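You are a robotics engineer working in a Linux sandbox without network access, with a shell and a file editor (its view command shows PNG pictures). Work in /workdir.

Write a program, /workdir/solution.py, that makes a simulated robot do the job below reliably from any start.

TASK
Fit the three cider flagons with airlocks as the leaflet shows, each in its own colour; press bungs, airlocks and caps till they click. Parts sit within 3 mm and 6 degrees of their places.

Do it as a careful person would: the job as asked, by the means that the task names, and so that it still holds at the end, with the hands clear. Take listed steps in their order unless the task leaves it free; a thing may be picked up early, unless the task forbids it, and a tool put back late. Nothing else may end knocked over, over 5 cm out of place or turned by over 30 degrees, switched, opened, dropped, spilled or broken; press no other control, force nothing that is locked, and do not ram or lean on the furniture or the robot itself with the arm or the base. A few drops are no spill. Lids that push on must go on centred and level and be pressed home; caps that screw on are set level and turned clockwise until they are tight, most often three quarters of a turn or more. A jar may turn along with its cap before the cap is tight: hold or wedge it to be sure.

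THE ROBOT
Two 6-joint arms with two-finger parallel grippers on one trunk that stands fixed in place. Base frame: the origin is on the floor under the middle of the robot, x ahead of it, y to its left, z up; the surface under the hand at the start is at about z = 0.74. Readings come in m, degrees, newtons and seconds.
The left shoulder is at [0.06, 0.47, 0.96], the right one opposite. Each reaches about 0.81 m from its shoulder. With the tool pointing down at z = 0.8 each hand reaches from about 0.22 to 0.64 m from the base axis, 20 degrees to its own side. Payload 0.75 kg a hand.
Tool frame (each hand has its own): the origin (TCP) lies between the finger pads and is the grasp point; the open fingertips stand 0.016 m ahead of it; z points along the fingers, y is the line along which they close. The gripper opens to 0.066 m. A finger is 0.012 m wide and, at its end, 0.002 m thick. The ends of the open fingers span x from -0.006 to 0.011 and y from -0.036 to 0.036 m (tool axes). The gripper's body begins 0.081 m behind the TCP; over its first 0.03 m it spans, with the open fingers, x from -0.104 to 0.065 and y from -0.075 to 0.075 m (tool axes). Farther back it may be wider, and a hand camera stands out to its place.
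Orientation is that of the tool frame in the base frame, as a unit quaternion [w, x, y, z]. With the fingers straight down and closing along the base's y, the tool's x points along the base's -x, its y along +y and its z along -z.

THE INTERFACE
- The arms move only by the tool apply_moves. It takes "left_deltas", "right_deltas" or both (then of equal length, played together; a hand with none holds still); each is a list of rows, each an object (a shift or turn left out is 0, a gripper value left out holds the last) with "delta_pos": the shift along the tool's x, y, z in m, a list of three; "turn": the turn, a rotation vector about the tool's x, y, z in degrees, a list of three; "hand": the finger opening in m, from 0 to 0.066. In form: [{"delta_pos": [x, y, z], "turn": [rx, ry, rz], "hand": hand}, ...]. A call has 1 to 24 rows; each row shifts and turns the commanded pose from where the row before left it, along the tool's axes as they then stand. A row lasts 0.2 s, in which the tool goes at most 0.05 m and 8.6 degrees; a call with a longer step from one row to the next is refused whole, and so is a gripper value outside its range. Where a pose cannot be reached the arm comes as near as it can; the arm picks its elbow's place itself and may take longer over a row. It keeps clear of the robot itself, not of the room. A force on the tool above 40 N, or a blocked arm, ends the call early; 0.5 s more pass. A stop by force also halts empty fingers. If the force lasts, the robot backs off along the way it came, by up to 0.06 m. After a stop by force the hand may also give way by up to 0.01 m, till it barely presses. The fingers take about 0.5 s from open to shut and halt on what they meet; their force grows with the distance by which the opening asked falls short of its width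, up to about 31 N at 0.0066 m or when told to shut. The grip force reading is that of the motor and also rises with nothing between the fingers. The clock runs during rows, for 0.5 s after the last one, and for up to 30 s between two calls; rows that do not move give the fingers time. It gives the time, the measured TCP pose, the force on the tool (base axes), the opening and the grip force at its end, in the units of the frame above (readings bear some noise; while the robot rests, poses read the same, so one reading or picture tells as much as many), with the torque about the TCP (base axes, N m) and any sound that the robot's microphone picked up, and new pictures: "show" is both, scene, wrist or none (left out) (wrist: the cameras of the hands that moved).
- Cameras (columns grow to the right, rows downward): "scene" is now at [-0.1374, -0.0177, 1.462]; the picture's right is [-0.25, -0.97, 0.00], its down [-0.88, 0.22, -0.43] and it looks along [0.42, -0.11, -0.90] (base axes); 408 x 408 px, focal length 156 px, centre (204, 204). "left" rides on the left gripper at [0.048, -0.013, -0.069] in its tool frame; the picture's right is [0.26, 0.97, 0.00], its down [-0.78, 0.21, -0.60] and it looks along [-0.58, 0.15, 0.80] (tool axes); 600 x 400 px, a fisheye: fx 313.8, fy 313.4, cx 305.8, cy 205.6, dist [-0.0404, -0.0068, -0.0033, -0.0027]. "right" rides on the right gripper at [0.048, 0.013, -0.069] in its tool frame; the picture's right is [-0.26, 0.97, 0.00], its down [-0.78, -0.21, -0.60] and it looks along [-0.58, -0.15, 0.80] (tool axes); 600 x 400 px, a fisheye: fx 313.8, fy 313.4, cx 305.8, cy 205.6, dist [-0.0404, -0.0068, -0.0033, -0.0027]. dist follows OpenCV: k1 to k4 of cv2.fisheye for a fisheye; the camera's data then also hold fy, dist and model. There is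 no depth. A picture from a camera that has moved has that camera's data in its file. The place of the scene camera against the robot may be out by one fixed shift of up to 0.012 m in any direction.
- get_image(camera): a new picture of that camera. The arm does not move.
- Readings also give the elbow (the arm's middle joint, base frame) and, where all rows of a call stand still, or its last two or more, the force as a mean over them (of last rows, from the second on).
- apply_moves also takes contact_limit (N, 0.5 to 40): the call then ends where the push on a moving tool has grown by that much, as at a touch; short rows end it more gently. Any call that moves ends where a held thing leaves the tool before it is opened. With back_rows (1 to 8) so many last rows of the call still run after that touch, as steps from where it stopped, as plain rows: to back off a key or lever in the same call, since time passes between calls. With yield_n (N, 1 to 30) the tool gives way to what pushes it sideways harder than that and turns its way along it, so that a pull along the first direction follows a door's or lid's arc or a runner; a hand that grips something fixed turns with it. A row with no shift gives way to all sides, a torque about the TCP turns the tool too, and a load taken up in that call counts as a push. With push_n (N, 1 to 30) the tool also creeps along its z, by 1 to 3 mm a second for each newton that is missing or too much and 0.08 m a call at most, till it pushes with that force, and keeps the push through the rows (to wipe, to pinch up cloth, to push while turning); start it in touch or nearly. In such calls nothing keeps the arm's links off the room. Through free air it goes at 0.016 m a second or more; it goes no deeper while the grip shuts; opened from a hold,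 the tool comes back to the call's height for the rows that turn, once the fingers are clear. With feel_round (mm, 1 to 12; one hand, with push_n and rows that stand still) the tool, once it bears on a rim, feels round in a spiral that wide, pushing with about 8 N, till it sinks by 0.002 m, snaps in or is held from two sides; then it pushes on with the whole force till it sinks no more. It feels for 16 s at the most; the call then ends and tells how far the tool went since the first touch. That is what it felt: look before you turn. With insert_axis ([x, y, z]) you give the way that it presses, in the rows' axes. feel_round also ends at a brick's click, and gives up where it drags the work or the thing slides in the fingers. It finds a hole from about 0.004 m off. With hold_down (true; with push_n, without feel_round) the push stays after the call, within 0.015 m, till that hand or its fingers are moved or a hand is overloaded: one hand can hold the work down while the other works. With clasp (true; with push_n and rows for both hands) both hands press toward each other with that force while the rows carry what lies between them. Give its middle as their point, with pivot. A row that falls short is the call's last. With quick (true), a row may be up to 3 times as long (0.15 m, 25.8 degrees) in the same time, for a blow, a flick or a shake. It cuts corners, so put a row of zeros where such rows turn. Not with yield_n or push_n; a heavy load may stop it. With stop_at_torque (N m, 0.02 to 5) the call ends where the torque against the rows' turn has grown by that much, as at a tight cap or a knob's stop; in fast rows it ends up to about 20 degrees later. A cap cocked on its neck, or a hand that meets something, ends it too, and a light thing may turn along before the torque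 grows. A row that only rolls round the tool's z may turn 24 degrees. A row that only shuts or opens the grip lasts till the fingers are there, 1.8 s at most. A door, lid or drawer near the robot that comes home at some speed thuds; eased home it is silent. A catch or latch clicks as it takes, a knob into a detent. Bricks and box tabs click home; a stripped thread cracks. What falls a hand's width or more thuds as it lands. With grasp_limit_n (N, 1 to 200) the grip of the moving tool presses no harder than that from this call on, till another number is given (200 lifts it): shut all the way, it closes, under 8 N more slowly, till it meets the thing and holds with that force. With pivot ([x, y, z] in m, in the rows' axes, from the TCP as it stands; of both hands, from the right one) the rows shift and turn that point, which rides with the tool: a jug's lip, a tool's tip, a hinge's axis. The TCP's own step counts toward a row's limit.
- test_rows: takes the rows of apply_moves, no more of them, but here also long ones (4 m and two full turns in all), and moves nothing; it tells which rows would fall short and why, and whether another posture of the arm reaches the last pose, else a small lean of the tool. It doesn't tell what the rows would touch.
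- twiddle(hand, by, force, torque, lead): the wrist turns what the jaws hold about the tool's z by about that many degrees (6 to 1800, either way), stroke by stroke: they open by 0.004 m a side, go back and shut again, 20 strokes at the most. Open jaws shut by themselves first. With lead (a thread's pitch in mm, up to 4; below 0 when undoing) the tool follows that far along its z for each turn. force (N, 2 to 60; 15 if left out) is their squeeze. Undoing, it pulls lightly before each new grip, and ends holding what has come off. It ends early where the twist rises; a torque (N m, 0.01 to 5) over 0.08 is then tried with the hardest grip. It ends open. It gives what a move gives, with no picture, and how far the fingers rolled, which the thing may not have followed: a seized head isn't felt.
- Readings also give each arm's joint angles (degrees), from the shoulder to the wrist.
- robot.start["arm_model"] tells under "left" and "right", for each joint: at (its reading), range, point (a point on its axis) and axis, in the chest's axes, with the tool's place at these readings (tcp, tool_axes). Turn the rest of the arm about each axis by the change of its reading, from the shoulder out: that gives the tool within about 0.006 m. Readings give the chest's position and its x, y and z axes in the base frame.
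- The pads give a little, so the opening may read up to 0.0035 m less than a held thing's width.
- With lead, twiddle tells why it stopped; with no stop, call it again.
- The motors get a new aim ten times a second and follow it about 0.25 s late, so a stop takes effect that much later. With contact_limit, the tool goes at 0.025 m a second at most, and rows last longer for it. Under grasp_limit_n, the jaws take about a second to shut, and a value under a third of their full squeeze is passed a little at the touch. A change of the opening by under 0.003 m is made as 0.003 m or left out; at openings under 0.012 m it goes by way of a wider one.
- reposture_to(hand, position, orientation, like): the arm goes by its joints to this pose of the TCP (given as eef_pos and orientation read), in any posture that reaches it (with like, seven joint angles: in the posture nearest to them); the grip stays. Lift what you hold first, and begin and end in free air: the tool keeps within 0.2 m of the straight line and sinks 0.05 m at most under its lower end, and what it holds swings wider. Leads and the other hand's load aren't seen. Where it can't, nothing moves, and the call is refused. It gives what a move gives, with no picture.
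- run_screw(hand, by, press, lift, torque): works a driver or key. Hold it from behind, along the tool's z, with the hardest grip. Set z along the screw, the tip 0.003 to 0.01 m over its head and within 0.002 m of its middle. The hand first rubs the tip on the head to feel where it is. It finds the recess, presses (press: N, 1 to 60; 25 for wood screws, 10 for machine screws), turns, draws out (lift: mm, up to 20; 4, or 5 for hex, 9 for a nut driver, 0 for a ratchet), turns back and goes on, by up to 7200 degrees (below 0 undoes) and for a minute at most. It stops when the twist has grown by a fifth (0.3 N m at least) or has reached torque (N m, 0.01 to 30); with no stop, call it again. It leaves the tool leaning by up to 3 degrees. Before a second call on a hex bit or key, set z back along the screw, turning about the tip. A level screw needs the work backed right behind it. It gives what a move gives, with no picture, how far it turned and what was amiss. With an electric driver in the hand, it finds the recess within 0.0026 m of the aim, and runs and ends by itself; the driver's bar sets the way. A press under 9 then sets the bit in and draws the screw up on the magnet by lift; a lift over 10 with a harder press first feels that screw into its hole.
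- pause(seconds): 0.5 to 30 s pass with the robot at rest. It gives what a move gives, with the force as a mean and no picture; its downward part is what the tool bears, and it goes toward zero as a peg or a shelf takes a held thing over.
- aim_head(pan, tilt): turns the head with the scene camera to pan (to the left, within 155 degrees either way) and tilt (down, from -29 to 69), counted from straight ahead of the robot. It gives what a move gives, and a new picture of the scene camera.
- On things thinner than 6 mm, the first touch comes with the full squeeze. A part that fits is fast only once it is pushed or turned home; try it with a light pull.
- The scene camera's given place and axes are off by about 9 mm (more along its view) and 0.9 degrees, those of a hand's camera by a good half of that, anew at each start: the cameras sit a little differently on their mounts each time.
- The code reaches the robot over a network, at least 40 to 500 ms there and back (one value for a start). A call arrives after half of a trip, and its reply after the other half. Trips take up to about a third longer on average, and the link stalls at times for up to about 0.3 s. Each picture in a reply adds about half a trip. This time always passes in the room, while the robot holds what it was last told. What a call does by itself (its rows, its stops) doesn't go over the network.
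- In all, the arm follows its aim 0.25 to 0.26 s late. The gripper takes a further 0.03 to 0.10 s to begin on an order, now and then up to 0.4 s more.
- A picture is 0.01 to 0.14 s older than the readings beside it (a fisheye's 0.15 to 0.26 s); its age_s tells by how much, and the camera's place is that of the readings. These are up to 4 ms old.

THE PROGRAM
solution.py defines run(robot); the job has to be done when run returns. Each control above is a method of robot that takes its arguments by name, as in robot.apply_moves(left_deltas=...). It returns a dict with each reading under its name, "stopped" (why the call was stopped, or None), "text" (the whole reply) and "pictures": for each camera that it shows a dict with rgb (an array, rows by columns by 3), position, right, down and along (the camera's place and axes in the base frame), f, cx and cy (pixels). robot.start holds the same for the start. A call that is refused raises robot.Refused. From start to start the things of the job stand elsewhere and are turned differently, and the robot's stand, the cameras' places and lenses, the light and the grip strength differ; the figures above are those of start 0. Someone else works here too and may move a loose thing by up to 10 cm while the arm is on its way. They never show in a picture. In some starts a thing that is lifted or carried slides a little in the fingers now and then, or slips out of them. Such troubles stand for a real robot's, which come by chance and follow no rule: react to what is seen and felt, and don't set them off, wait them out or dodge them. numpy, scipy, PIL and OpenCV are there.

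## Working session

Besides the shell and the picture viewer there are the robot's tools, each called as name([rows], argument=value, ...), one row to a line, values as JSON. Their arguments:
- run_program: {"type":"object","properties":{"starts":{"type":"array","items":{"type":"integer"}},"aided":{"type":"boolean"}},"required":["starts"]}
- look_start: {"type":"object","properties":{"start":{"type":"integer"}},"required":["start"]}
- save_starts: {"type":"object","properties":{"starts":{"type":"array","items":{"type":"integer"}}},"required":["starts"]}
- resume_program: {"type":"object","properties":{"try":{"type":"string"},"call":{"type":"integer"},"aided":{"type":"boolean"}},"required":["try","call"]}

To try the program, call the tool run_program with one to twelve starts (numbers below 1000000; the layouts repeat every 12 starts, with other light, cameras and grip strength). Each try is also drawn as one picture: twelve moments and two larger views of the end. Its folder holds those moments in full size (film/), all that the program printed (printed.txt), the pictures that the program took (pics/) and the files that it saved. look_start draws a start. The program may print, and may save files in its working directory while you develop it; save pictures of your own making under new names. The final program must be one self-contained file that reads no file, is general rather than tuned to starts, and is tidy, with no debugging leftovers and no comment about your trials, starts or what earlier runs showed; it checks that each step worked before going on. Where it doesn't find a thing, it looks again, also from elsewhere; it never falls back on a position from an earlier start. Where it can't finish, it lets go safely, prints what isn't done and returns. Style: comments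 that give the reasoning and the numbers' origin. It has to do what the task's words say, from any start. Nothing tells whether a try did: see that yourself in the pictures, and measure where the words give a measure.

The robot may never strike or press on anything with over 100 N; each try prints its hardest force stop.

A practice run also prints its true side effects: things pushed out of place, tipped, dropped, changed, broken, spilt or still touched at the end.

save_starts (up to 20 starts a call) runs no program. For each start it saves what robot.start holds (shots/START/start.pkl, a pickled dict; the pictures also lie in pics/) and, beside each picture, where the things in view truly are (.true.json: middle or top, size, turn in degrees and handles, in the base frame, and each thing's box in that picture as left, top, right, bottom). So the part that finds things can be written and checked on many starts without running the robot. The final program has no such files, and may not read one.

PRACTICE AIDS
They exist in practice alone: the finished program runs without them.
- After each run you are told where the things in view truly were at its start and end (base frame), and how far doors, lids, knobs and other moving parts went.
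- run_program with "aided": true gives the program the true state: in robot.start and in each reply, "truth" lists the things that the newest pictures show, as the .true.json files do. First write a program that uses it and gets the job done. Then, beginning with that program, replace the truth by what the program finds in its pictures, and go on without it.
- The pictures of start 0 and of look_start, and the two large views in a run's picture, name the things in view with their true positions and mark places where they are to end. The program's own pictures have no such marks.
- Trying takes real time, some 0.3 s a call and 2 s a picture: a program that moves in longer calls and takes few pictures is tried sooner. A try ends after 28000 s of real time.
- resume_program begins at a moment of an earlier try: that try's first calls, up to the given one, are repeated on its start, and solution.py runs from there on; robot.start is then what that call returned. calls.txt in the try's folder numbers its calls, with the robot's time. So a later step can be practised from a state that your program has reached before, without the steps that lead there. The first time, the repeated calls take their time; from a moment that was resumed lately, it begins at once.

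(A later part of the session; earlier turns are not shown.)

```bash
cd /workdir && sed -n 1,420p src/60_job.py
```

```text
# ---------------------------------------------------------------- the job
# Postures from which a hand camera sees the table: turn toward the middle, distance from the
# shoulder, height, lean and twist of the hand. The first is also where an idle arm waits.
OUTLOOKS = ((-30, 0.32, 1.12, -10, 0), (15, 0.33, 1.12, -10, 0), (55, 0.36, 1.12, -10, -20), (45, 0.5, 1.08, 10, 0),
            (28, 0.5, 1.08, 0, 80), (15, 0.5, 1.08, 10, 0), (0, 0.46, 1.08, 0, -80), (-15, 0.5, 1.08, 10, 0))
HARD = 8.0      # a grip that costs more than this has under 5 mm of room
# The quality of a fit that is surely right, and of one that will do: glare and dull edges cost a
# right fit up to a third of its outline, while one on the wrong rims seldom keeps more than half.
SURE, FAIR = 0.68, 0.55


class Impasse(Exception):
    """The job can't go on."""


def outlook(arm, turn, radius, z, lean, twist):
    return arm.solve(np.r_[arm.shoulder[:2], z] + radius * heading(arm.side * turn), attitude(arm.side * (turn + twist), lean))


def swing_to(a, b):
    """The shortest rotation that takes direction a to direction b."""
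    return turn_by(unit(np.cross(a, b)) * np.radians(angle(a, b)))


class Job:
    def __init__(self, robot):
        self.link = Link(robot)
        self.arms = [Arm(self.link, name) for name in ('right', 'left')]
        self.world, self.grid = World(self.arms), Grid(0.004)
        self.arm = None                 # the arm that is out
        self.part = self.hold = None    # what it holds, and how
        self.stance = None              # where it has left free air
        self.aimed = None               # the stance that it has last set out for
        self.at_start = None            # the world as it was first seen

    # ---- moving
    def travel(self, arm, goal):
        self.back_out()
        if self.arm not in (None, arm):
            self.travel(self.arm, outlook(self.arm, *OUTLOOKS[0]))
        self.arm = arm
        for last in (False, True):
            arm.sync()
            balls = hand_balls(arm.read('width'), self.part and self.part.kind, self.hold)
            path = route(arm, arm.q.clip(LOW, HIGH), goal, balls, self.world.blocks(self.part))
            if path is None:
                raise Setback('there is no free way')
            arm.follow(path)
            there = norm(arm.pose()[0] - arm.pose(goal)[0]) < 0.015 and np.abs(arm.q - goal).max() < 8
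            if there and (last or not arm.adrift):
                return
            arm.adrift = True
        raise Setback('the arm did not get there')

    def arrive(self, stance, width=None):
        """Go to the outer end of a stance's way."""
        self.aimed = stance
        self.travel(stance.arm, stance.arm.solve(stance.tcp + stance.way[-1], stance.R))
        if width is not None:
            stance.arm.grip(width)
        self.stance = stance

    def back_out(self):
        """Leave by the way that the hand came."""
        stance, self.stance = self.stance, None
        if stance:
            places = stance.tcp + stance.way
            places = places[norm(places - stance.arm.pose()[0]).argmin() + 1:]
            path = stance.arm.solve(places, stance.R)
            path = path[np.isfinite(path).all(1)].clip(LOW, HIGH)
            if len(path):
                stance.arm.follow(path, 0.02)

    def move_stance(self, old, new, turn):
        """Keep the stance as it stood to a thing that is at new, not at old, and turned."""
        s = self.stance
        self.stance = s._replace(tcp=new + turn @ (s.tcp - old), R=turn @ s.R, way=s.way @ turn.T)
        return self.stance

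    def let_go(self, width):
        """Fingers that can't open are caught in something, and would drag it along."""
        arm, self.part, self.hold = self.arm, None, None
        for _ in range(3):
            if arm.grip(width) > width - 3 * MM:
                break
            arm.grip(0, 20)
            arm.go(arm.pose()[0] + 4 * MM * UP, arm.pose()[1])

    # ---- looking
    def survey(self):
        """Calibrate cameras and arms on what is on the table, then find all of it."""
        world, views = self.world, []
        for arm in sorted(self.arms, key=lambda a: abs(a.pose()[0][1])):
            arm.sync()
            arm.follow([outlook(arm, *OUTLOOKS[0])])
        for arm in self.arms:
            own = []
            for i, posture in enumerate(OUTLOOKS):
                arm.follow([outlook(arm, *posture)])
                own.append(arm.look())
                if i == 1:
                    arm.grip(0.03)
                    own.append(arm.look())
                    arm.grip(0.066)
            arm.follow([outlook(arm, *OUTLOOKS[0])])
            locate_camera(arm, own)
            views += own
        bearings = Bearings(self.arms)
        for view in views:
            for s in scan(view, dict.fromkeys(COLOURS, ('ring', 'bung', 'cap')), lambda p: 0.12 < p[0] < 0.9, slack=15):
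                if s.score > 0.6:
                    bearings.add(view, s[:2], s.pos, TABLE + underside(s.kind, UP))
        if bearings.seen:
            bearings.solve((30, 15, 8, 4, 2, 2), 1)
        for view in views:
            view.place()
        if not self.place_row(views):
            raise Impasse('the flagons are not to be seen')
        self.at_start = copy.copy(world)
        world.colours = read_stripes(views, [world.mouth(k) for k in range(3)])
        cells = self.grid.xy.reshape(-1, 2).T
        middle, yaw, score = find_stand(views, self.grid, beside(world.carrier(), *cells).reshape(self.grid.xy.shape[:2]) < 0.016)
        world.fixtures += [Block(middle, yaw, 0.03, 0.095, 0, TABLE + 0.026)] * (score > 0.5)
        bare, (foot, yaw, score) = find_table(views, self.grid)
        # The leaflet is a tent 0.42 m wide, 0.193 m deep and 0.265 m high.
        world.fixtures += [Block(foot + 0.0965 * heading(yaw)[:2], yaw, 0.0965, 0.21, 0, TABLE + 0.265, 0.0965 / 0.265)] * (score > 0.3)
        self.take_stock(views, False)
        covered = np.minimum.reduce([beside(b, *cells) for b in world.blocks()[len(TRUNK):]]).reshape(bare.shape) < 0.025
        top = cv2.morphologyEx(np.uint8((bare > 0.6) | covered), cv2.MORPH_CLOSE, np.ones((5, 5)))
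        top = cv2.distanceTransform(top, cv2.DIST_L2, 3) * self.grid.cell
        world.bare = lambda xy: top[self.grid.index(xy)] > 0.05
        self.search()

    def place_row(self, views):
        middle, yaw, score = find_mouths(views, self.grid)
        if score > 0.4:
            self.world.set_row(middle, yaw)
            found = max((measure(v, self.world.body(), doubt(3, [0.5, 0.5, 1.5])) for v in views), key=lambda f: f.count)
            self.world.set_row(found.pos, bearing(found.R[:, 0]))
        return score > 0.4

    def look_around(self, points):
        """Pictures of these points from all sides, then of the whole table."""
        postures = [p for point in points for p in self.world.vantages(point)]
        for arm, q in postures + [(arm, outlook(arm, *o)) for arm in self.arms for o in OUTLOOKS]:
            with contextlib.suppress(Setback):
                self.travel(arm, q)
                if self.part is None and arm.read('width') < 0.06:
                    arm.grip(0.066)
                yield arm.look()

    def find_row(self):
        views = []
        for view in self.look_around([self.world.row]):
            views.append(view)
            if len(views) > 1 and self.place_row(views):
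                return
        raise Impasse('the flagons are not to be seen')

    def take_stock(self, views, any_rest):
        """Place the parts that are missing, by what these pictures show that is not accounted for."""
        world, wanted = self.world, {}
        for part in world.parts:
            if part.flagon is None:
                wanted.setdefault(part.colour, set()).add(part.kind)
        solid = world.fixtures + [world.carrier()]

        def where(pos):
            return 0.12 < pos[0] < 0.9 and min(beside(b, *pos[:2, None])[0] for b in solid) > -0.005
        found = [s for v in views for s in scan(v, {c: sorted(k) for c, k in wanted.items()}, where, [world.body()], any_rest, 3)]
        for s, *_ in clusters(found):
            lost = [p for p in world.parts if (p.kind, p.colour) == s[:2] and p.pos is None]
            if lost and all(beside(p.block(), *s.pos[:2, None])[0] > 0.008 for p in world.loose()):
                lost[0].put(s.pos, s.axis)

    def search(self):
        """Look for missing parts: first where they were last, then everywhere."""
        def lost():
            return [p for p in self.world.parts if p.pos is None]
        if lost():
            for view in self.look_around([p.last for p in lost() if p.last is not None]):
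                self.take_stock([view], True)
                if not lost():
                    return
            raise Impasse('not to be found: ' + ', '.join(p.name for p in lost()))

    def see_loose(self, view, part):
        """A part near where it was last seen, as it lies to this camera."""
        others = [self.world.body(but=part)] + [p.body() for p in self.world.loose(part) if norm(p.pos - part.pos) < 0.08]
        body, lying = part.body(), abs(part.axis[2]) < 0.95
        found = measure(view, body, doubt([4, 4, 3], [1, 1, 6 if lying else 1]), others)
        if found.quality < SURE:
            near = scan(view, {part.colour: [part.kind]}, lambda p: norm(p - part.pos) < 0.13, others[:1], True, 3)
            starts = [(s.pos, frame_of(s.axis)) for s in near if all(norm(s.pos - p.pos) > 0.02 for p in self.world.loose(part))]
            found = finest([found] + [measure(view, (body[0], *start), doubt(4, 4), others) for start in starts + [found[:2]]])
        if found.quality < FAIR:
            part.lose()
            raise Setback('the %s is not where it was' % part.name)
        return found

    def see_row(self, view, k, but=None, known=None, others=()):
        """Flagon k as it stands to this camera; known is what a picture from close by has given."""
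        pieces, pos, R = self.world.body(k, but)
        fits = [measure(view, (pieces, known.pos, known.R), known.spread + doubt(1.0, 0.3), others)] if known else []
        if not known or fits[0].quality < SURE:
            fits.append(measure(view, (pieces, pos, R), doubt([4, 4, 3], [0.5, 0.5, 1]), others))
        found = finest(fits)
        if found.quality > SURE:
            self.world.set_row(found.pos, bearing(found.R[:, 0]), k)
        elif found.quality < FAIR and known:
            return known
        elif found.quality < FAIR:
            self.find_row()
            raise Setback('the flagons were not where they had been')
        return found

    def holding(self):
        """The pads give some 2 mm, and a bung 4 mm more."""
        return abs(self.arm.read('width') - self.hold.span + 2 * MM) < 0.15 * self.hold.span + 2 * MM

    def see_held(self, view, others=()):
        """Measure the hold: between the pads a part can slide, and turn about the closing line."""
        part, hold, tool = self.part, self.hold, view.tool
        if not self.holding():
            raise Setback('the %s is not in the fingers' % part.name)
        squash = min((view.width + 1.7 * MM) / hold.span, 1) if part.kind == 'bung' else 1
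        squash = tool @ np.diag([1, squash, 1]) @ tool.T
        pieces, R = pieces_of(part.kind, part.colour), tool @ hold.R.T
        pos, pad = view.tcp - R @ hold.tcp, view.tcp + tool @ [PAD, 0, TIP - 6 * MM]
        found = measure(view, (pieces, pos, squash @ R), doubt([2, 0.8, 2], [1.5, 4, 1.5], tool), others)
        for degrees in sorted(range(-72, 73, 12), key=abs):
            if found.quality < SURE:
                turn = turn_by(np.radians(degrees) * tool[:, 1])
                body = pieces, pad + turn @ (pos - pad), squash @ turn @ R
                found = finest([found, measure(view, body, doubt([5, 1, 5], [3, 6, 3], tool), others)])
        if found.quality < FAIR:
            raise Setback('the %s is not to be made out in the fingers' % part.name)
        R = turn_by(turn_of(np.linalg.solve(squash, found.R)))
        self.hold = Hold(R.T @ (view.tcp - found.pos), R.T @ tool, hold.span)
        return pieces, found.pos, found.R

    # ---- handling
    def take(self, part, stance):
        arm, old = stance.arm, (part.pos, part.axis)
        self.arrive(stance, opening(stance.hold.span))
        for i in (len(stance.way) - 1, 2):
            if i == 2:
                arm.go(stance.tcp + stance.way[:1:-1], stance.R)
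            view = arm.look()
            if i == 2 or view.shows(part.pos, 15):
                found = self.see_loose(view, part)
                axis = found.R[:, 2]
                part.put(found.pos, axis)
                if norm(found.pos - old[0]) > 0.012 or angle(axis, old[1]) > 15:
                    raise Setback('the %s has been moved' % part.name)
                stance, old = self.move_stance(old[0], found.pos, swing_to(old[1], part.axis)), (found.pos, part.axis)
        arm.settle(stance.tcp + stance.way[1], stance.R, 1.2 * MM)
        arm.settle(stance.tcp, stance.R, 1.2 * MM)
        # 20 N hold the soft parts without squashing them; the long airlock needs the full grip.
        arm.grip(0, 200 if part.kind == 'airlock' else 20)
        (tcp, tool), R = arm.pose(), frame_of(part.axis)
        centred = old[0] + tool[:, 1] * (tool[:, 1] @ (tcp - old[0]))
        self.part, self.hold = part, Hold(R.T @ (tcp - centred), R.T @ tool, stance.hold.span)
        if not self.holding():
            self.let_go(opening(stance.hold.span))
            raise Setback('the grip on the %s failed' % part.name)
        self.back_out()
        self.see_held(arm.look())

    def put_down(self, site=None):
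        """Set the held part on the table: at the given site, or else wherever it can go."""
        world, part, arm = self.world, self.part, self.arm
        if site:
            site = Site([arm], part.kind, [self.hold], site.pos, site.axis, world.blocks(part))
        if not site or not site.best():
            sites = [s for s in world.rest_sites(part, [self.hold], [arm], arm.pose()[0]) if s.best()]
            if not sites:
                raise Impasse('there is no place to put the %s down' % part.name)
            site = min(sites, key=lambda s: s.best().cost + 3 * (part.kind != 'airlock' and s.axis[2] < 0.5))
        stance = site.best()
        self.arrive(stance)
        # The table's height is known to some 2 mm here; the arm is soft enough for that.
        arm.go(stance.tcp + stance.way[:0:-1], stance.R)
        arm.go(stance.tcp, stance.R)
        part.put(site.pos, site.axis)
        arm.ease()
        self.let_go(opening(self.hold.span))
        self.back_out()

    def line_up(self, k, row):
        """Look at the held part and at flagon k, and move the stance so that their axes are one. Gives
        the flagon, how far the part's lower end was off its axis, and its height above home."""
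        part, stance, size = self.part, self.stance, KINDS[self.part.kind]
        view = self.arm.look()
        held = self.see_held(view, [self.world.body(k, part)])
        row = self.see_row(view, k, part, row, [held])
        R = swing_to(stance.R @ self.hold.R[2], row.R[:, 2]) @ stance.R
        self.stance = stance._replace(tcp=row.pos + (size.seat + size.release) * row.R[:, 2] + R @ self.hold.R.T @ self.hold.tcp, R=R)
        end = row.R.T @ (held[1] - underside(part.kind, UP) * held[2][:, 2] - row.pos)
        return row, norm(end[:2]), end[2] + underside(part.kind, UP) - size.seat

    def insert(self, k):
        """Lower the held part onto flagon k and let go of it there. False if this hold won't do."""
        part, arm, size = self.part, self.arm, KINDS[self.part.kind]
        planned = self.world.seat_site(part, k, [self.hold], [arm]).best()
        if planned is None:
            return False
        self.arrive(planned)
        self.link.flagon = k

        def above(height, shifts=0):
            if angle(self.hold.R[2], planned.hold.R[2]) > 12:
                self.stance = self.stance._replace(R=arm.pose()[1])
                raise Setback('the %s has turned in the fingers' % part.name)
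            return self.stance.tcp + (height - size.release) * UP + shifts, self.stance.R

        def hover(height, within, row):
            for _ in range(3):
                arm.settle(*above(height), min(within, 1.2 * MM))
                row, off, now = self.line_up(k, row)
                if off < within and now > height - 3 * MM:
                    break
            return row, off, now

        row = self.line_up(k, None)[0]
        arm.go(*above(size.release, [w for w in planned.way[::-1] if w[2] >= size.meets - size.release + 0.011]))
        row, off, height = hover(size.meets + 5 * MM, 2.5 * MM, row)
        # Bungs and stems have under 0.5 mm of play, less than the arm's scatter, and lead-ins of 3 mm in
        # all. The joints' friction keeps the arm from giving way to a lead-in, but a small circle frees them.
        # A cap gets none: some 3 N sideways on top of the tower lever the bung out of its click.
        circle = np.r_[1.2 * MM * heading(np.arange(0, 361, 60)), [np.zeros(3)]]
        for _ in range(6):
            if height > size.meets - 1.5 * MM:
                height = size.meets + 1.5 * MM
                arm.settle(*above(height), 0.7 * MM)
            while height > size.release:
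                height = max(height - (3.5 * MM if height > size.meets - 11 * MM else 1), size.release)
                if arm.go(*above(height))[2] > 2 * MM and (part.kind == 'cap' or arm.go(*above(height, circle))[2] > 2 * MM):
                    break
            row, off, height = self.line_up(k, row)
            if height < (size.meets + size.release) / 2 and off < 4 * MM:
                break
            if height > size.meets - 1.5 * MM or off > 4 * MM:
                arm.go(arm.pose()[0] + (size.meets + 3 * MM - height) * UP, arm.pose()[1])
                height = size.meets
        else:
            raise Setback('the %s did not go in' % part.name)
        # A bell has more play than it may end off its place, and lands up to 1 mm from where it is let go.
        if part.kind == 'bell' and (off > 0.8 * MM or height < size.release - 3 * MM):
            hover(size.release, 0.8 * MM, row)
        if part.kind in ('bung', 'airlock'):
            arm.ease()
        part.flagon, part.pos, part.axis, part.presses = k, self.world.seat(k, part.kind), UP, 0
        self.stance = self.stance._replace(tcp=arm.pose()[0], R=arm.pose()[1])
        self.let_go(opening(self.hold.span))
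        self.back_out()
        return True

    def see_fitted(self, view, part):
        """The flagon, and how far the part on it is from home and from upright."""
        row = self.see_row(view, part.flagon, part, others=[part.body()])
        pieces, home = pieces_of(part.kind, part.colour), row.pos + KINDS[part.kind].seat * row.R[:, 2]
        others = [(self.world.body(part.flagon, part)[0], row.pos, row.R)]
        found = measure(view, (pieces, home, row.R), doubt(1.5, 2), others)
        if found.quality < SURE:
            wide = measure(view, (pieces, home + KINDS[part.kind].meets / 3 * UP, row.R), doubt([4, 4, 8], 12), others)
            found = wide if wide.quality > found.quality + 0.1 else found
        return row, found, row.R.T @ (found.pos - home), angle(found.R[:, 2], row.R[:, 2])

    def check_fitted(self, part, aside, high, tilt):
        """A part that is not within these limits (mm, mm, degrees) counts as loose again."""
        for view in itertools.chain([self.arm.look()], itertools.islice(self.look_around([part.pos]), 4)):
            row, found, off, lean = self.see_fitted(view, part)
            if found.quality > 0.45:
                break
        else:
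            part.lose()
            raise Setback('the %s is not on its flagon' % part.name)
        if norm(off[:2]) > aside * MM or off[2] > high * MM or lean > tilt:
            part.flagon, part.pos, part.axis = None, found.pos, found.R[:, 2]
            raise Setback('the %s sits wrongly' % part.name)
        return row, off[2]

    def owed(self, k):
        """How many joints of this flagon's tower have yet to click."""
        return sum(p.flagon == k and p.kind in PRESS for p in self.world.parts) - self.link.caught[k]

    def press(self, part):
        """Press on a part till it and all under it have clicked, or as hard as the robot may."""
        k, stance = part.flagon, self.world.press_site(part).best()
        if stance is None:
            raise Impasse('the %s is out of reach for pressing' % part.name)
        arm, seat = stance.arm, self.world.seat(k, part.kind)
        self.arrive(stance, stance.hold.span)
        self.link.flagon = k
        # A first press straightens what has only begun to go on; what is still askew after it has jammed.
        row, high = self.check_fitted(part, *((3, 4, 7) if part.presses else (5, 9, 15)))
        if self.stance is None:
            raise Setback('the %s is not to be made out from there' % part.name)
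        stance = self.move_stance(seat, row.pos + KINDS[part.kind].seat * row.R[:, 2], np.eye(3))
        arm.go(stance.tcp + stance.way[:0:-1], stance.R)
        arm.settle(stance.tcp + (max(high, 0) + 4 * MM) * UP, stance.R, 1.2 * MM)
        arm.go(stance.tcp - MM * UP, stance.R)
        easy = arm.aim
        part.presses += 1
        # Bungs click at about 20 N, caps at 8; the robot's own stop is at a reading of 40.
        for _ in range(16):
            if self.owed(k) > 0 and arm.force[2] < 31 and norm(arm.force) < 36:
                arm.push(-3.5 * UP)
        arm.play(arm.rows([easy], 0.01))
        self.back_out()

    def swing(self, end, pull, stance):
        """Slide one end of the carrier by its board, which is low enough not to tip it."""
        world, arm, before = self.world, stance.arm, copy.copy(self.world)
        self.arrive(stance, opening(stance.hold.span))
        arm.go(stance.tcp + stance.way[:0:-1], stance.R)
        arm.settle(stance.tcp, stance.R, 2 * MM)
```

```bash
cd /workdir && sed -n 420,600p src/60_job.py; cat src/30_view.py
```

```text
        arm.settle(stance.tcp, stance.R, 2 * MM)
        start, sign, done, force = arm.pose()[0], np.sign(pull), 0.0, 6.0
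        try:
            if abs(arm.grip(0) - BOARD) > 4 * MM:
                raise Setback('the grip on the carrier failed')
            # It takes about 13 N, and the pads hold little more. A hand that merely trails its aim also
            # bears down and adds to that, so the force is fed forward, pointing a little upward.
            for _ in range(30):
                there = before.swung(end, done + sign * 7 * MM)
                turn, way = there.axes @ before.axes.T, -sign * there.axes[:, 0]
                miss = arm.go(there.row + turn @ (start - before.row), turn @ stance.R, force * (way + 0.45 * UP)) @ way
                force = np.clip(force - 0.5 * miss / MM, 0, 20)
                done = (start - arm.pose()[0]) @ before.axes[:, 0]
                if sign * done > abs(pull) - 4 * MM:
                    break
        finally:
            there = before.swung(end, done)
            world.row, world.axes = there.row, there.axes
            self.stance = self.move_stance(before.row, there.row, there.axes @ before.axes.T)._replace(tcp=arm.pose()[0])
            arm.ease()
            self.let_go(opening(stance.hold.span))
            self.find_row()

    # ---- the order of things
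    def persist(self, what, act, tries=8):
        """Repeat act till it says that it is done."""
        for _ in range(tries):
            try:
                if act():
                    for arm in self.arms:
                        arm.shunned.clear()
                    return
            except Setback as why:
                print('%s: %s' % (what, why))
                self.recover()
        raise Impasse(what + ' failed')

    def recover(self):
        arm, part, aimed = self.arm, self.part, self.aimed
        if aimed:
            aimed.arm.shunned.append(aimed.arm.solve(aimed.tcp, aimed.R))
        with contextlib.suppress(Setback):
            if part and not self.holding():
                part.pos = np.r_[arm.pose()[0][:2], TABLE]
                part.lose()
                self.let_go(0.04 if self.stance else 0.066)
            self.back_out()

    def flagon_for(self, part):
        if part.colour in COLOURS:
            return self.world.colours.index(part.colour)
        taken = [p.flagon for p in self.world.parts if p.kind == part.kind]
        return next(k for k in (1, 0, 2) if k not in taken)

    def stage(self, part):
        """Move a part, before its turn, to where it will be easy to take."""
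        def act():
            leg = None
            if self.part is None:
                self.search()
                leg = self.world.plan(part, self.flagon_for(part), True)
                if leg is None:
                    return True
                self.take(part, leg.take)
            self.put_down(leg and leg.site)
            return True
        self.persist('moving the ' + part.name, act)

    def slide_to(self, goal):
        """Push the carrier till both ends are within 15 mm of where they are in that world."""
        def act():
            world = self.world
            pulls = {end: (world.row - goal.row + end * END * (world.axes - goal.axes)[:, 1]) @ goal.axes[:, 0] for end in (-1, 1)}
            ends = sorted((end for end in pulls if abs(pulls[end]) > 0.015), key=lambda end: -abs(pulls[end]))
            for end in ends:
                stance = world.handle(end, pulls[end])
                if stance:
                    return self.swing(end, pulls[end], stance)
            return not ends
        self.persist('sliding the carrier', act)

    def make_room(self, stuck):
        """Fetch parts that the hand can't get at, with the carrier slid forward for the while."""
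        world = self.world
        for _ in range(3):
            swings, clear = world.swings_for(stuck)
            goals = list(itertools.accumulate(swings, lambda w, swing: w.swung(*swing), initial=copy.copy(world)))
            world.kept += [w.carrier()._replace(radius=0.01) for w in goals]
            for part in clear:
                self.stage(part)
            for goal in goals[1:]:
                self.slide_to(goal)
            for part in sorted(stuck, key=world.trouble):
                self.stage(part)
            stuck = [p for p in stuck if world.trouble(p) > HARD]
            if not stuck:
                break
            for part in [p for p in world.loose() if p not in stuck and norm(p.pos - stuck[0].pos) < 0.1]:
                self.stage(part)
        self.slide_to(self.at_start)
        world.kept = []

    def prepare(self, kind):
        """Before the towers grow by this step, fetch what they would put out of reach."""
        world = self.world
        costs = {p: (world.trouble(p), world.trouble(p, kind)) for p in world.loose()}
        stuck = [p for p, (now, _) in costs.items() if now > HARD]
        if stuck:
            self.make_room(stuck)
        for part, (now, later) in costs.items():
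            if part not in stuck and later > now + 4:
                self.stage(part)

    def mount(self, part):
        world, tried = self.world, 0

        def act():
            nonlocal tried
            if part.flagon is None:
                k, leg = self.flagon_for(part), None
                if self.part is None:
                    self.search()
                    leg, tried = world.plan(part, k), 0
                    if leg is None:
                        return self.make_room([part])
                    self.take(part, leg.take)
                    if not leg.site.rise:
                        return self.put_down(leg.site)
                tried += 1
                if tried > 4 or not self.insert(k):
                    return self.put_down()
            if part.kind not in PRESS:
                self.check_fitted(part, 2.4 if part.kind == 'bell' else 3.5, 5, 8)
            elif self.owed(part.flagon) > 0 and part.presses < 4:
                self.press(part)
                if self.owed(part.flagon) > 0:
                    raise Setback('no click yet')
            return True
        self.persist('fitting the ' + part.name, act, 16)

    def work(self):
        self.survey()
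        for kind in STEPS:
            self.prepare(kind)
            # The middle flagon comes first, while neither neighbour has grown.
            for k in (1, 0, 2):
                self.search()
                fitting = [p for p in self.world.loose() if p.kind == kind and self.flagon_for(p) == k]
                self.mount(min(fitting, key=lambda p: norm(p.pos - self.world.mouth(k))))

    def leave(self):
        """End with empty hands, clear of everything."""
        with contextlib.suppress(Setback, Impasse):
            self.recover()
            if self.part:
                self.put_down()
        with contextlib.suppress(Setback, Impasse):
            if self.at_start:
                self.slide_to(self.at_start)
        with contextlib.suppress(Setback):
            if self.arm:
                self.travel(self.arm, outlook(self.arm, *OUTLOOKS[0]))


def run(robot):
    job = Job(robot)
    try:
        job.work()
    except (Impasse, Setback, robot.Refused) as why:
        print('stopped:', why)
    job.leave()
    undone = [p.name for p in job.world.parts if p.flagon is None]
    undone += ['a click on the %s flagon' % job.world.colours[k] for k in range(3) if job.owed(k) > 0]
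    print('not done: ' + ', '.join(undone) if undone else 'all three airlocks are fitted')


# ---------------------------------------------------------------- pictures
class View:
    """A picture of a hand camera, placed by the arm's present calibration."""

    def __init__(self, arm, picture):
        self.arm, self.q, self.width = arm, arm.q, arm.read('width')
        self.f, self.centre = np.array([picture['f'], picture['fy']]), np.array([picture['cx'], picture['cy']])
        self.dist = picture['dist']
        self.rgb = cv2.GaussianBlur(picture['rgb'].astype(np.float32) / 255, (0, 0), 0.6)
        hue, self.tint, self.light = cv2.split(cv2.cvtColor(cv2.GaussianBlur(self.rgb, (0, 0), 0.6), cv2.COLOR_RGB2HSV))
        lit = ramp(self.light * self.tint, 0.025, 0.05)
        # Per paint: its hue, the half widths of full and of no trust, and the least saturation.
        bands = {'red': (-2, 11, 17, 0.25), 'green': (125, 25, 40, 0.17), 'purple': (277, 22, 35, 0.17),
                 'brown': (27, 12, 20, 0.22)}
        self.paint = {name: ramp(np.abs(wrap(hue - mid)), none, full) * ramp(self.tint, pale, pale + 0.15) * lit
                      for name, (mid, full, none, pale) in bands.items()}
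        self.place()

    def place(self, q=None):
        self.tcp, self.tool = self.arm.pose(self.q if q is None else q)
        self.eye, self.axes = self.tcp + self.tool @ self.arm.lens, self.tool @ self.arm.lens_axes

    def bend(self, theta):
        return theta * np.polyval(list(self.dist[::-1]) + [1], theta * theta)

    def project(self, points):
        X = (points - self.eye) @ self.axes
        r = norm(X[..., :2]) + 1e-12
        return self.centre + self.f * X[..., :2] * (self.bend(np.minimum(np.arctan2(r, X[..., 2]), 1.35)) / r)[..., None]

    def rays(self, uv):
        x = (uv - self.centre) / self.f
        theta = r = norm(x) + 1e-12
        for _ in range(6):
            theta = np.minimum(theta * r / self.bend(theta), 1.35)
        return np.concatenate([x * (np.sin(theta) / r)[..., None], np.cos(theta)[..., None]], -1) @ self.axes.T

    def on_level(self, uv, z):
        ray = self.rays(uv)
        return self.eye + ray * ((z - self.eye[2]) / np.minimum(ray[..., 2], -0.05))[..., None]

    @staticmethod
    def sample(image, uv):
        """The image at a two-dimensional array of pixel positions."""
        return cv2.remap(image, uv.astype(np.float32), None, cv2.INTER_LINEAR, borderMode=cv2.BORDER_REPLICATE)

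    def inside(self, uv, border=4):
        """The fisheye's image circle ends at about 0.96 focal lengths."""
        size = np.array(self.light.shape[::-1])
        return ((uv > border) & (uv < size - 1 - border)).all(-1) & (norm((uv - self.centre) / self.f) < 0.96)

    def behind_fingers(self, points, pad=1.0 * MM):
        hidden = np.zeros(points.shape[:-1], bool)
        for side, planes in itertools.product((-1, 1), FINGER_PLANES):
            a, b = ((p * [1, side, 1] - [0, self.width / 2, 0]) @ planes[:, :3].T + planes[:, 3] - pad
                    for p in (self.arm.lens, (points - self.tcp) @ self.tool))
            cut = a / np.where(a == b, 1e-12, a - b)
            enter = np.where(a > 0, np.where(b > 0, 2, cut), 0).max(-1)
            hidden |= enter < np.where((a <= 0) & (b > 0), cut, 1).min(-1)
        return hidden

    def shows(self, points, border=4):
        return self.inside(self.project(points), border) & ~self.behind_fingers(points)

    def depths(self, pieces, pos, R, rays):
        """For each piece of a rigid body, how far the rays go till they meet it."""
        back = np.linalg.inv(R).T
        return np.array([p.solid.cast((self.eye - pos) @ back - p.at, rays @ back)[0] for p in pieces])

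    def outline(self, pieces, pos, R, others=()):
        """The visible outline of a rigid body: points, their pixels, the outward pixel directions,
        the piece of each, and whether its paint ends there. others are bodies that may hide it."""
        found = []
        for i, piece in enumerate(pieces):
            eye = np.linalg.solve(R, self.eye - pos) - piece.at
            if piece.paint:
                P, T, N, bound = piece.solid.outline(eye, 2.5 * norm(eye) / self.f[0])
                found.append(np.c_[(P + piece.at) @ R.T + pos, T @ R.T, N @ R.T, bound, np.full(len(P), i)])
        found = np.concatenate(found)
        found = found[self.shows(found[:, :3])]
        P, T, N, bound, owner = found[:, :3], found[:, 3:6], found[:, 6:9], found[:, 9] > 0, found[:, 10].astype(int)
        beside = P + 0.15 * MM * N - self.eye
        paints = np.array([str(p.paint) for p in pieces] + [str(p.paint) for body in others for p in body[0]])
        depth = np.concatenate([self.depths(*body, unit(beside)) for body in [(pieces, pos, R), *others]])
        before, clear = depth < norm(beside) - 0.3 * MM, (paints == 'clear')[:, None]
        alike = np.isfinite(depth) & (paints[:, None] == paints[owner])
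        bound &= ~(before & clear).any(0) & ~alike.any(0)
        uv = self.project(P)
        across = unit(self.project(P + 1e-4 * T) - uv)[:, ::-1] * [1, -1]
        across *= np.where(((self.project(P + 1e-4 * N) - uv) * across).sum(1) < 0, -1, 1)[:, None]
        seen = ~(before & ~clear).any(0)
        return P[seen], uv[seen], across[seen], owner[seen], bound[seen]

    def edges(self, uv, across, reach, paints):
        """The distance in pixels from each point to the likeliest edge within reach, NaN for none.
        Where a paint is named, the edge has to be one at which that paint ends."""
        steps = np.arange(-reach - 3, reach + 3.01, 0.5)
        lines = uv[:, None] + steps[:, None] * across[:, None]
        rgb = self.sample(self.rgb, lines)
        slope, steps = norm(rgb[:, 7:-5] - rgb[:, 5:-7]), steps[6:-6]
        score = np.sqrt(slope) * np.exp(-(steps / reach) ** 2)
        for name in set(paints) & set(COLOURS):
            share = self.sample(self.paint[name], lines[paints == name])
            score[paints == name] *= ramp(share[:, 2:-10] - share[:, 10:-2], 0.3, 0.8)
        peak = (slope[:, 1:-1] >= slope[:, :-2]) & (slope[:, 1:-1] >= slope[:, 2:]) & (slope[:, 1:-1] > 0.018)
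        score = score[:, 1:-1] * peak
        i, j = np.arange(len(uv)), score.argmax(1) + 1
        left, top, right = slope[i, j - 1], slope[i, j], slope[i, j + 1]
        return np.where(score.max(1) > 0, steps[j] + 0.25 * (left - right) / np.minimum(left - 2 * top + right, -1e-6), np.nan)


Fit = namedtuple('Fit', 'pos R spread quality count')


def finest(fits):
    return max(fits, key=lambda f: f.quality)


def doubt(shift, turn, axes=np.eye(3)):
    """Covariance of a pose from its spreads along (mm) and about (degrees) the given axes."""
    both = np.kron(np.eye(2), axes)
    return both @ np.diag(np.r_[np.ones(3) * shift * MM, np.ones(3) * np.radians(turn)] ** 2) @ both.T


def fit(view, pieces, pos, R, prior, reaches=(10, 6, 4, 2, 2), others=(), nudge=np.zeros(6)):
    """Move a rigid body till its outline lies on the picture's edges. quality is the share of the
    outline that found an edge within a pixel; a clear piece's faint lines don't count toward it."""
    start, trust = (pos, R), np.linalg.inv(prior)
    pos, R = pos + nudge[:3], turn_by(nudge[3:]) @ R
    for reach in reaches:
        P, uv, across, owner, bound = view.outline(pieces, pos, R, others)
        if len(P) < 12:
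            return Fit(*start, prior, 0.0, 0)
        paints = np.array([str(p.paint) for p in pieces])[owner]
        off = view.edges(uv, across, reach, np.where(bound, paints, ''))
        G = np.stack([((view.project(P + 1e-4 * e) - uv) * across).sum(1) / 1e-4 for e in np.eye(3)], 1)
        J = np.c_[G, np.cross(P - pos, G)]
        weight, off = np.isfinite(off) * np.where(bound & (paints != 'clear'), 2.0, 1.0), np.nan_to_num(off)
        home, step = np.r_[start[0] - pos, turn_of(start[1] @ np.linalg.inv(R))], np.zeros(6)
        for scale in (reach, reach / 2, max(reach / 4, 0.5)):
            w = weight / (1 + ((off - J @ step) / scale) ** 2) ** 2
            spread = np.linalg.inv(J.T @ (J * w[:, None]) + trust)
            step = spread @ (J.T @ (w * off) + trust @ home)
        pos, R = pos + step[:3], turn_by(step[3:]) @ R
    good, counts = (weight > 0) & (np.abs(off - J @ step) < 1), paints != 'clear'
    return Fit(pos, R, spread, good[counts].sum() / max(counts.sum(), 12), int(good.sum()))


def measure(view, body, prior, others=()):
    """The best of several fits, since rims a few millimetres apart look alike. They start where the
    outline meets most contrast, on a grid along the three ways in which the prior moves it farthest."""
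    P, uv, across = view.outline(*body, others)[:3]
    if len(P) < 12:
        return Fit(*body[1:], prior, 0.0, 0)
    P, uv, across = (a[::len(P) // 150 + 1] for a in (P, uv, across))
    root = np.linalg.cholesky(prior)
    flow = np.stack([view.project(P + (n[:3] + np.cross(n[3:], P - body[1])) / 100) - uv for n in root.T], -1) * 100
    _, pixels, ways = np.linalg.svd((flow * across[..., None]).sum(1) / np.sqrt(len(P)), full_matrices=False)
    grid = np.array(list(itertools.product(*(np.arange(-n, n + 1) * 2.6 / max(n, 1) for n in np.minimum(2 * pixels[:3], 16).astype(int)))))
    grid = grid[norm(grid) < 3]
    at = uv + np.einsum('nij,gj->gni', flow, grid @ ways[:3])
    contrast = norm(view.sample(view.rgb, at + 1.5 * across) - view.sample(view.rgb, at - 1.5 * across))
    score, starts = ramp(contrast, 0.01, 0.1).mean(1) - 0.004 * norm(grid) ** 2, [np.zeros(3)]
    for _ in range(3):
        starts.append(grid[score.argmax()])
        score[norm((grid - starts[-1]) * pixels[:3]) < 3] = -1
    return finest([fit(view, *body, prior, (6, 4, 3, 2, 2), others, root @ (start @ ways[:3])) for start in starts])


# Straight edges of a finger that its camera sees (mm; y outward from the pad), with the stretch of
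# each that is free of corners. The first two face the gap and show only from within it.
FINGER_EDGES = [((-2.5, 0, 16), (-19.1, 4.5, -30), 0.08, 1.0, 24), ((7.3, 0, 16), (-2.5, 0, 16), 0.25, 0.8, 5),
                ((13.5, 15.4, -15), (7.3, 1.9, 16), 0.0, 0.88, 20)]


def locate_camera(arm, views):
    """Where the camera truly sits on the hand, from the dark fingers at more than one opening."""
    given, given_axes = arm.lens, arm.lens_axes

    def pixels(view, x, points):
        arm.lens, arm.lens_axes = given + x[:3], turn_by(x[3:]) @ given_axes
        view.place()
        return view.project(points @ view.tool.T + view.tcp)

    def lines(x, margin):
        for view, side in itertools.product(views, (-1, 1)):
            unseen = side * (given[1] + x[1]) > view.width / 2 - margin
            for a, b, low, high, count in FINGER_EDGES[2 * unseen:]:
                points = (a + np.linspace(low, high, count)[:, None] * np.subtract(b, a)) * MM
                points = (points + [0, view.width / 2, 0]) * [1, side, 1]
                uv = pixels(view, x, points)
                yield view, points, uv, -side * unit(np.gradient(uv, axis=0))[:, ::-1] * [1, -1]

    # First try every shift out to four times the stated error, for the one with the most contrast.
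    shifts = np.array(list(itertools.product(np.arange(-18, 19, 2) * MM, repeat=3)))
    x, contrast = np.zeros(6), 0
    for view, points, _, across in lines(x, 10 * MM):
        uv = pixels(view, x, points - shifts[:, None])
        contrast += (view.sample(view.light, uv + 6 * across) - view.sample(view.light, uv - 6 * across)).sum(1)
    x[:3] = shifts[contrast.argmax()]
    trust = np.linalg.inv(doubt(5, 0.35))
    for reach in (10, 8, 6, 4, 3, 2):
        J, misses = [], []
        for view, points, uv, across in lines(x, 4 * MM):
            off = view.edges(uv, across, reach, np.full(len(uv), ''))
            beside = uv + across * (np.nan_to_num(off) + np.array([[2], [-2]]))[..., None]
            outer, inner = view.sample(view.light, beside)
            ok = np.isfinite(off) & view.inside(uv) & (outer > inner + 0.06)
            J.append(np.stack([((pixels(view, x + 1e-5 * e, points) - uv) * across).sum(1)[ok] for e in np.eye(6)], 1) / 1e-5)
            misses.append(off[ok])
        J, misses = np.concatenate(J), np.concatenate(misses)
        w = 0.3 / (1 + (3 * misses / reach) ** 2)
        x = x + np.linalg.solve(J.T @ (J * w[:, None]) + trust, J.T @ (w * misses) - trust @ x)
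    for view in views:
        pixels(view, x, np.zeros(3))
    return np.mean(np.abs(misses) < 1)
```

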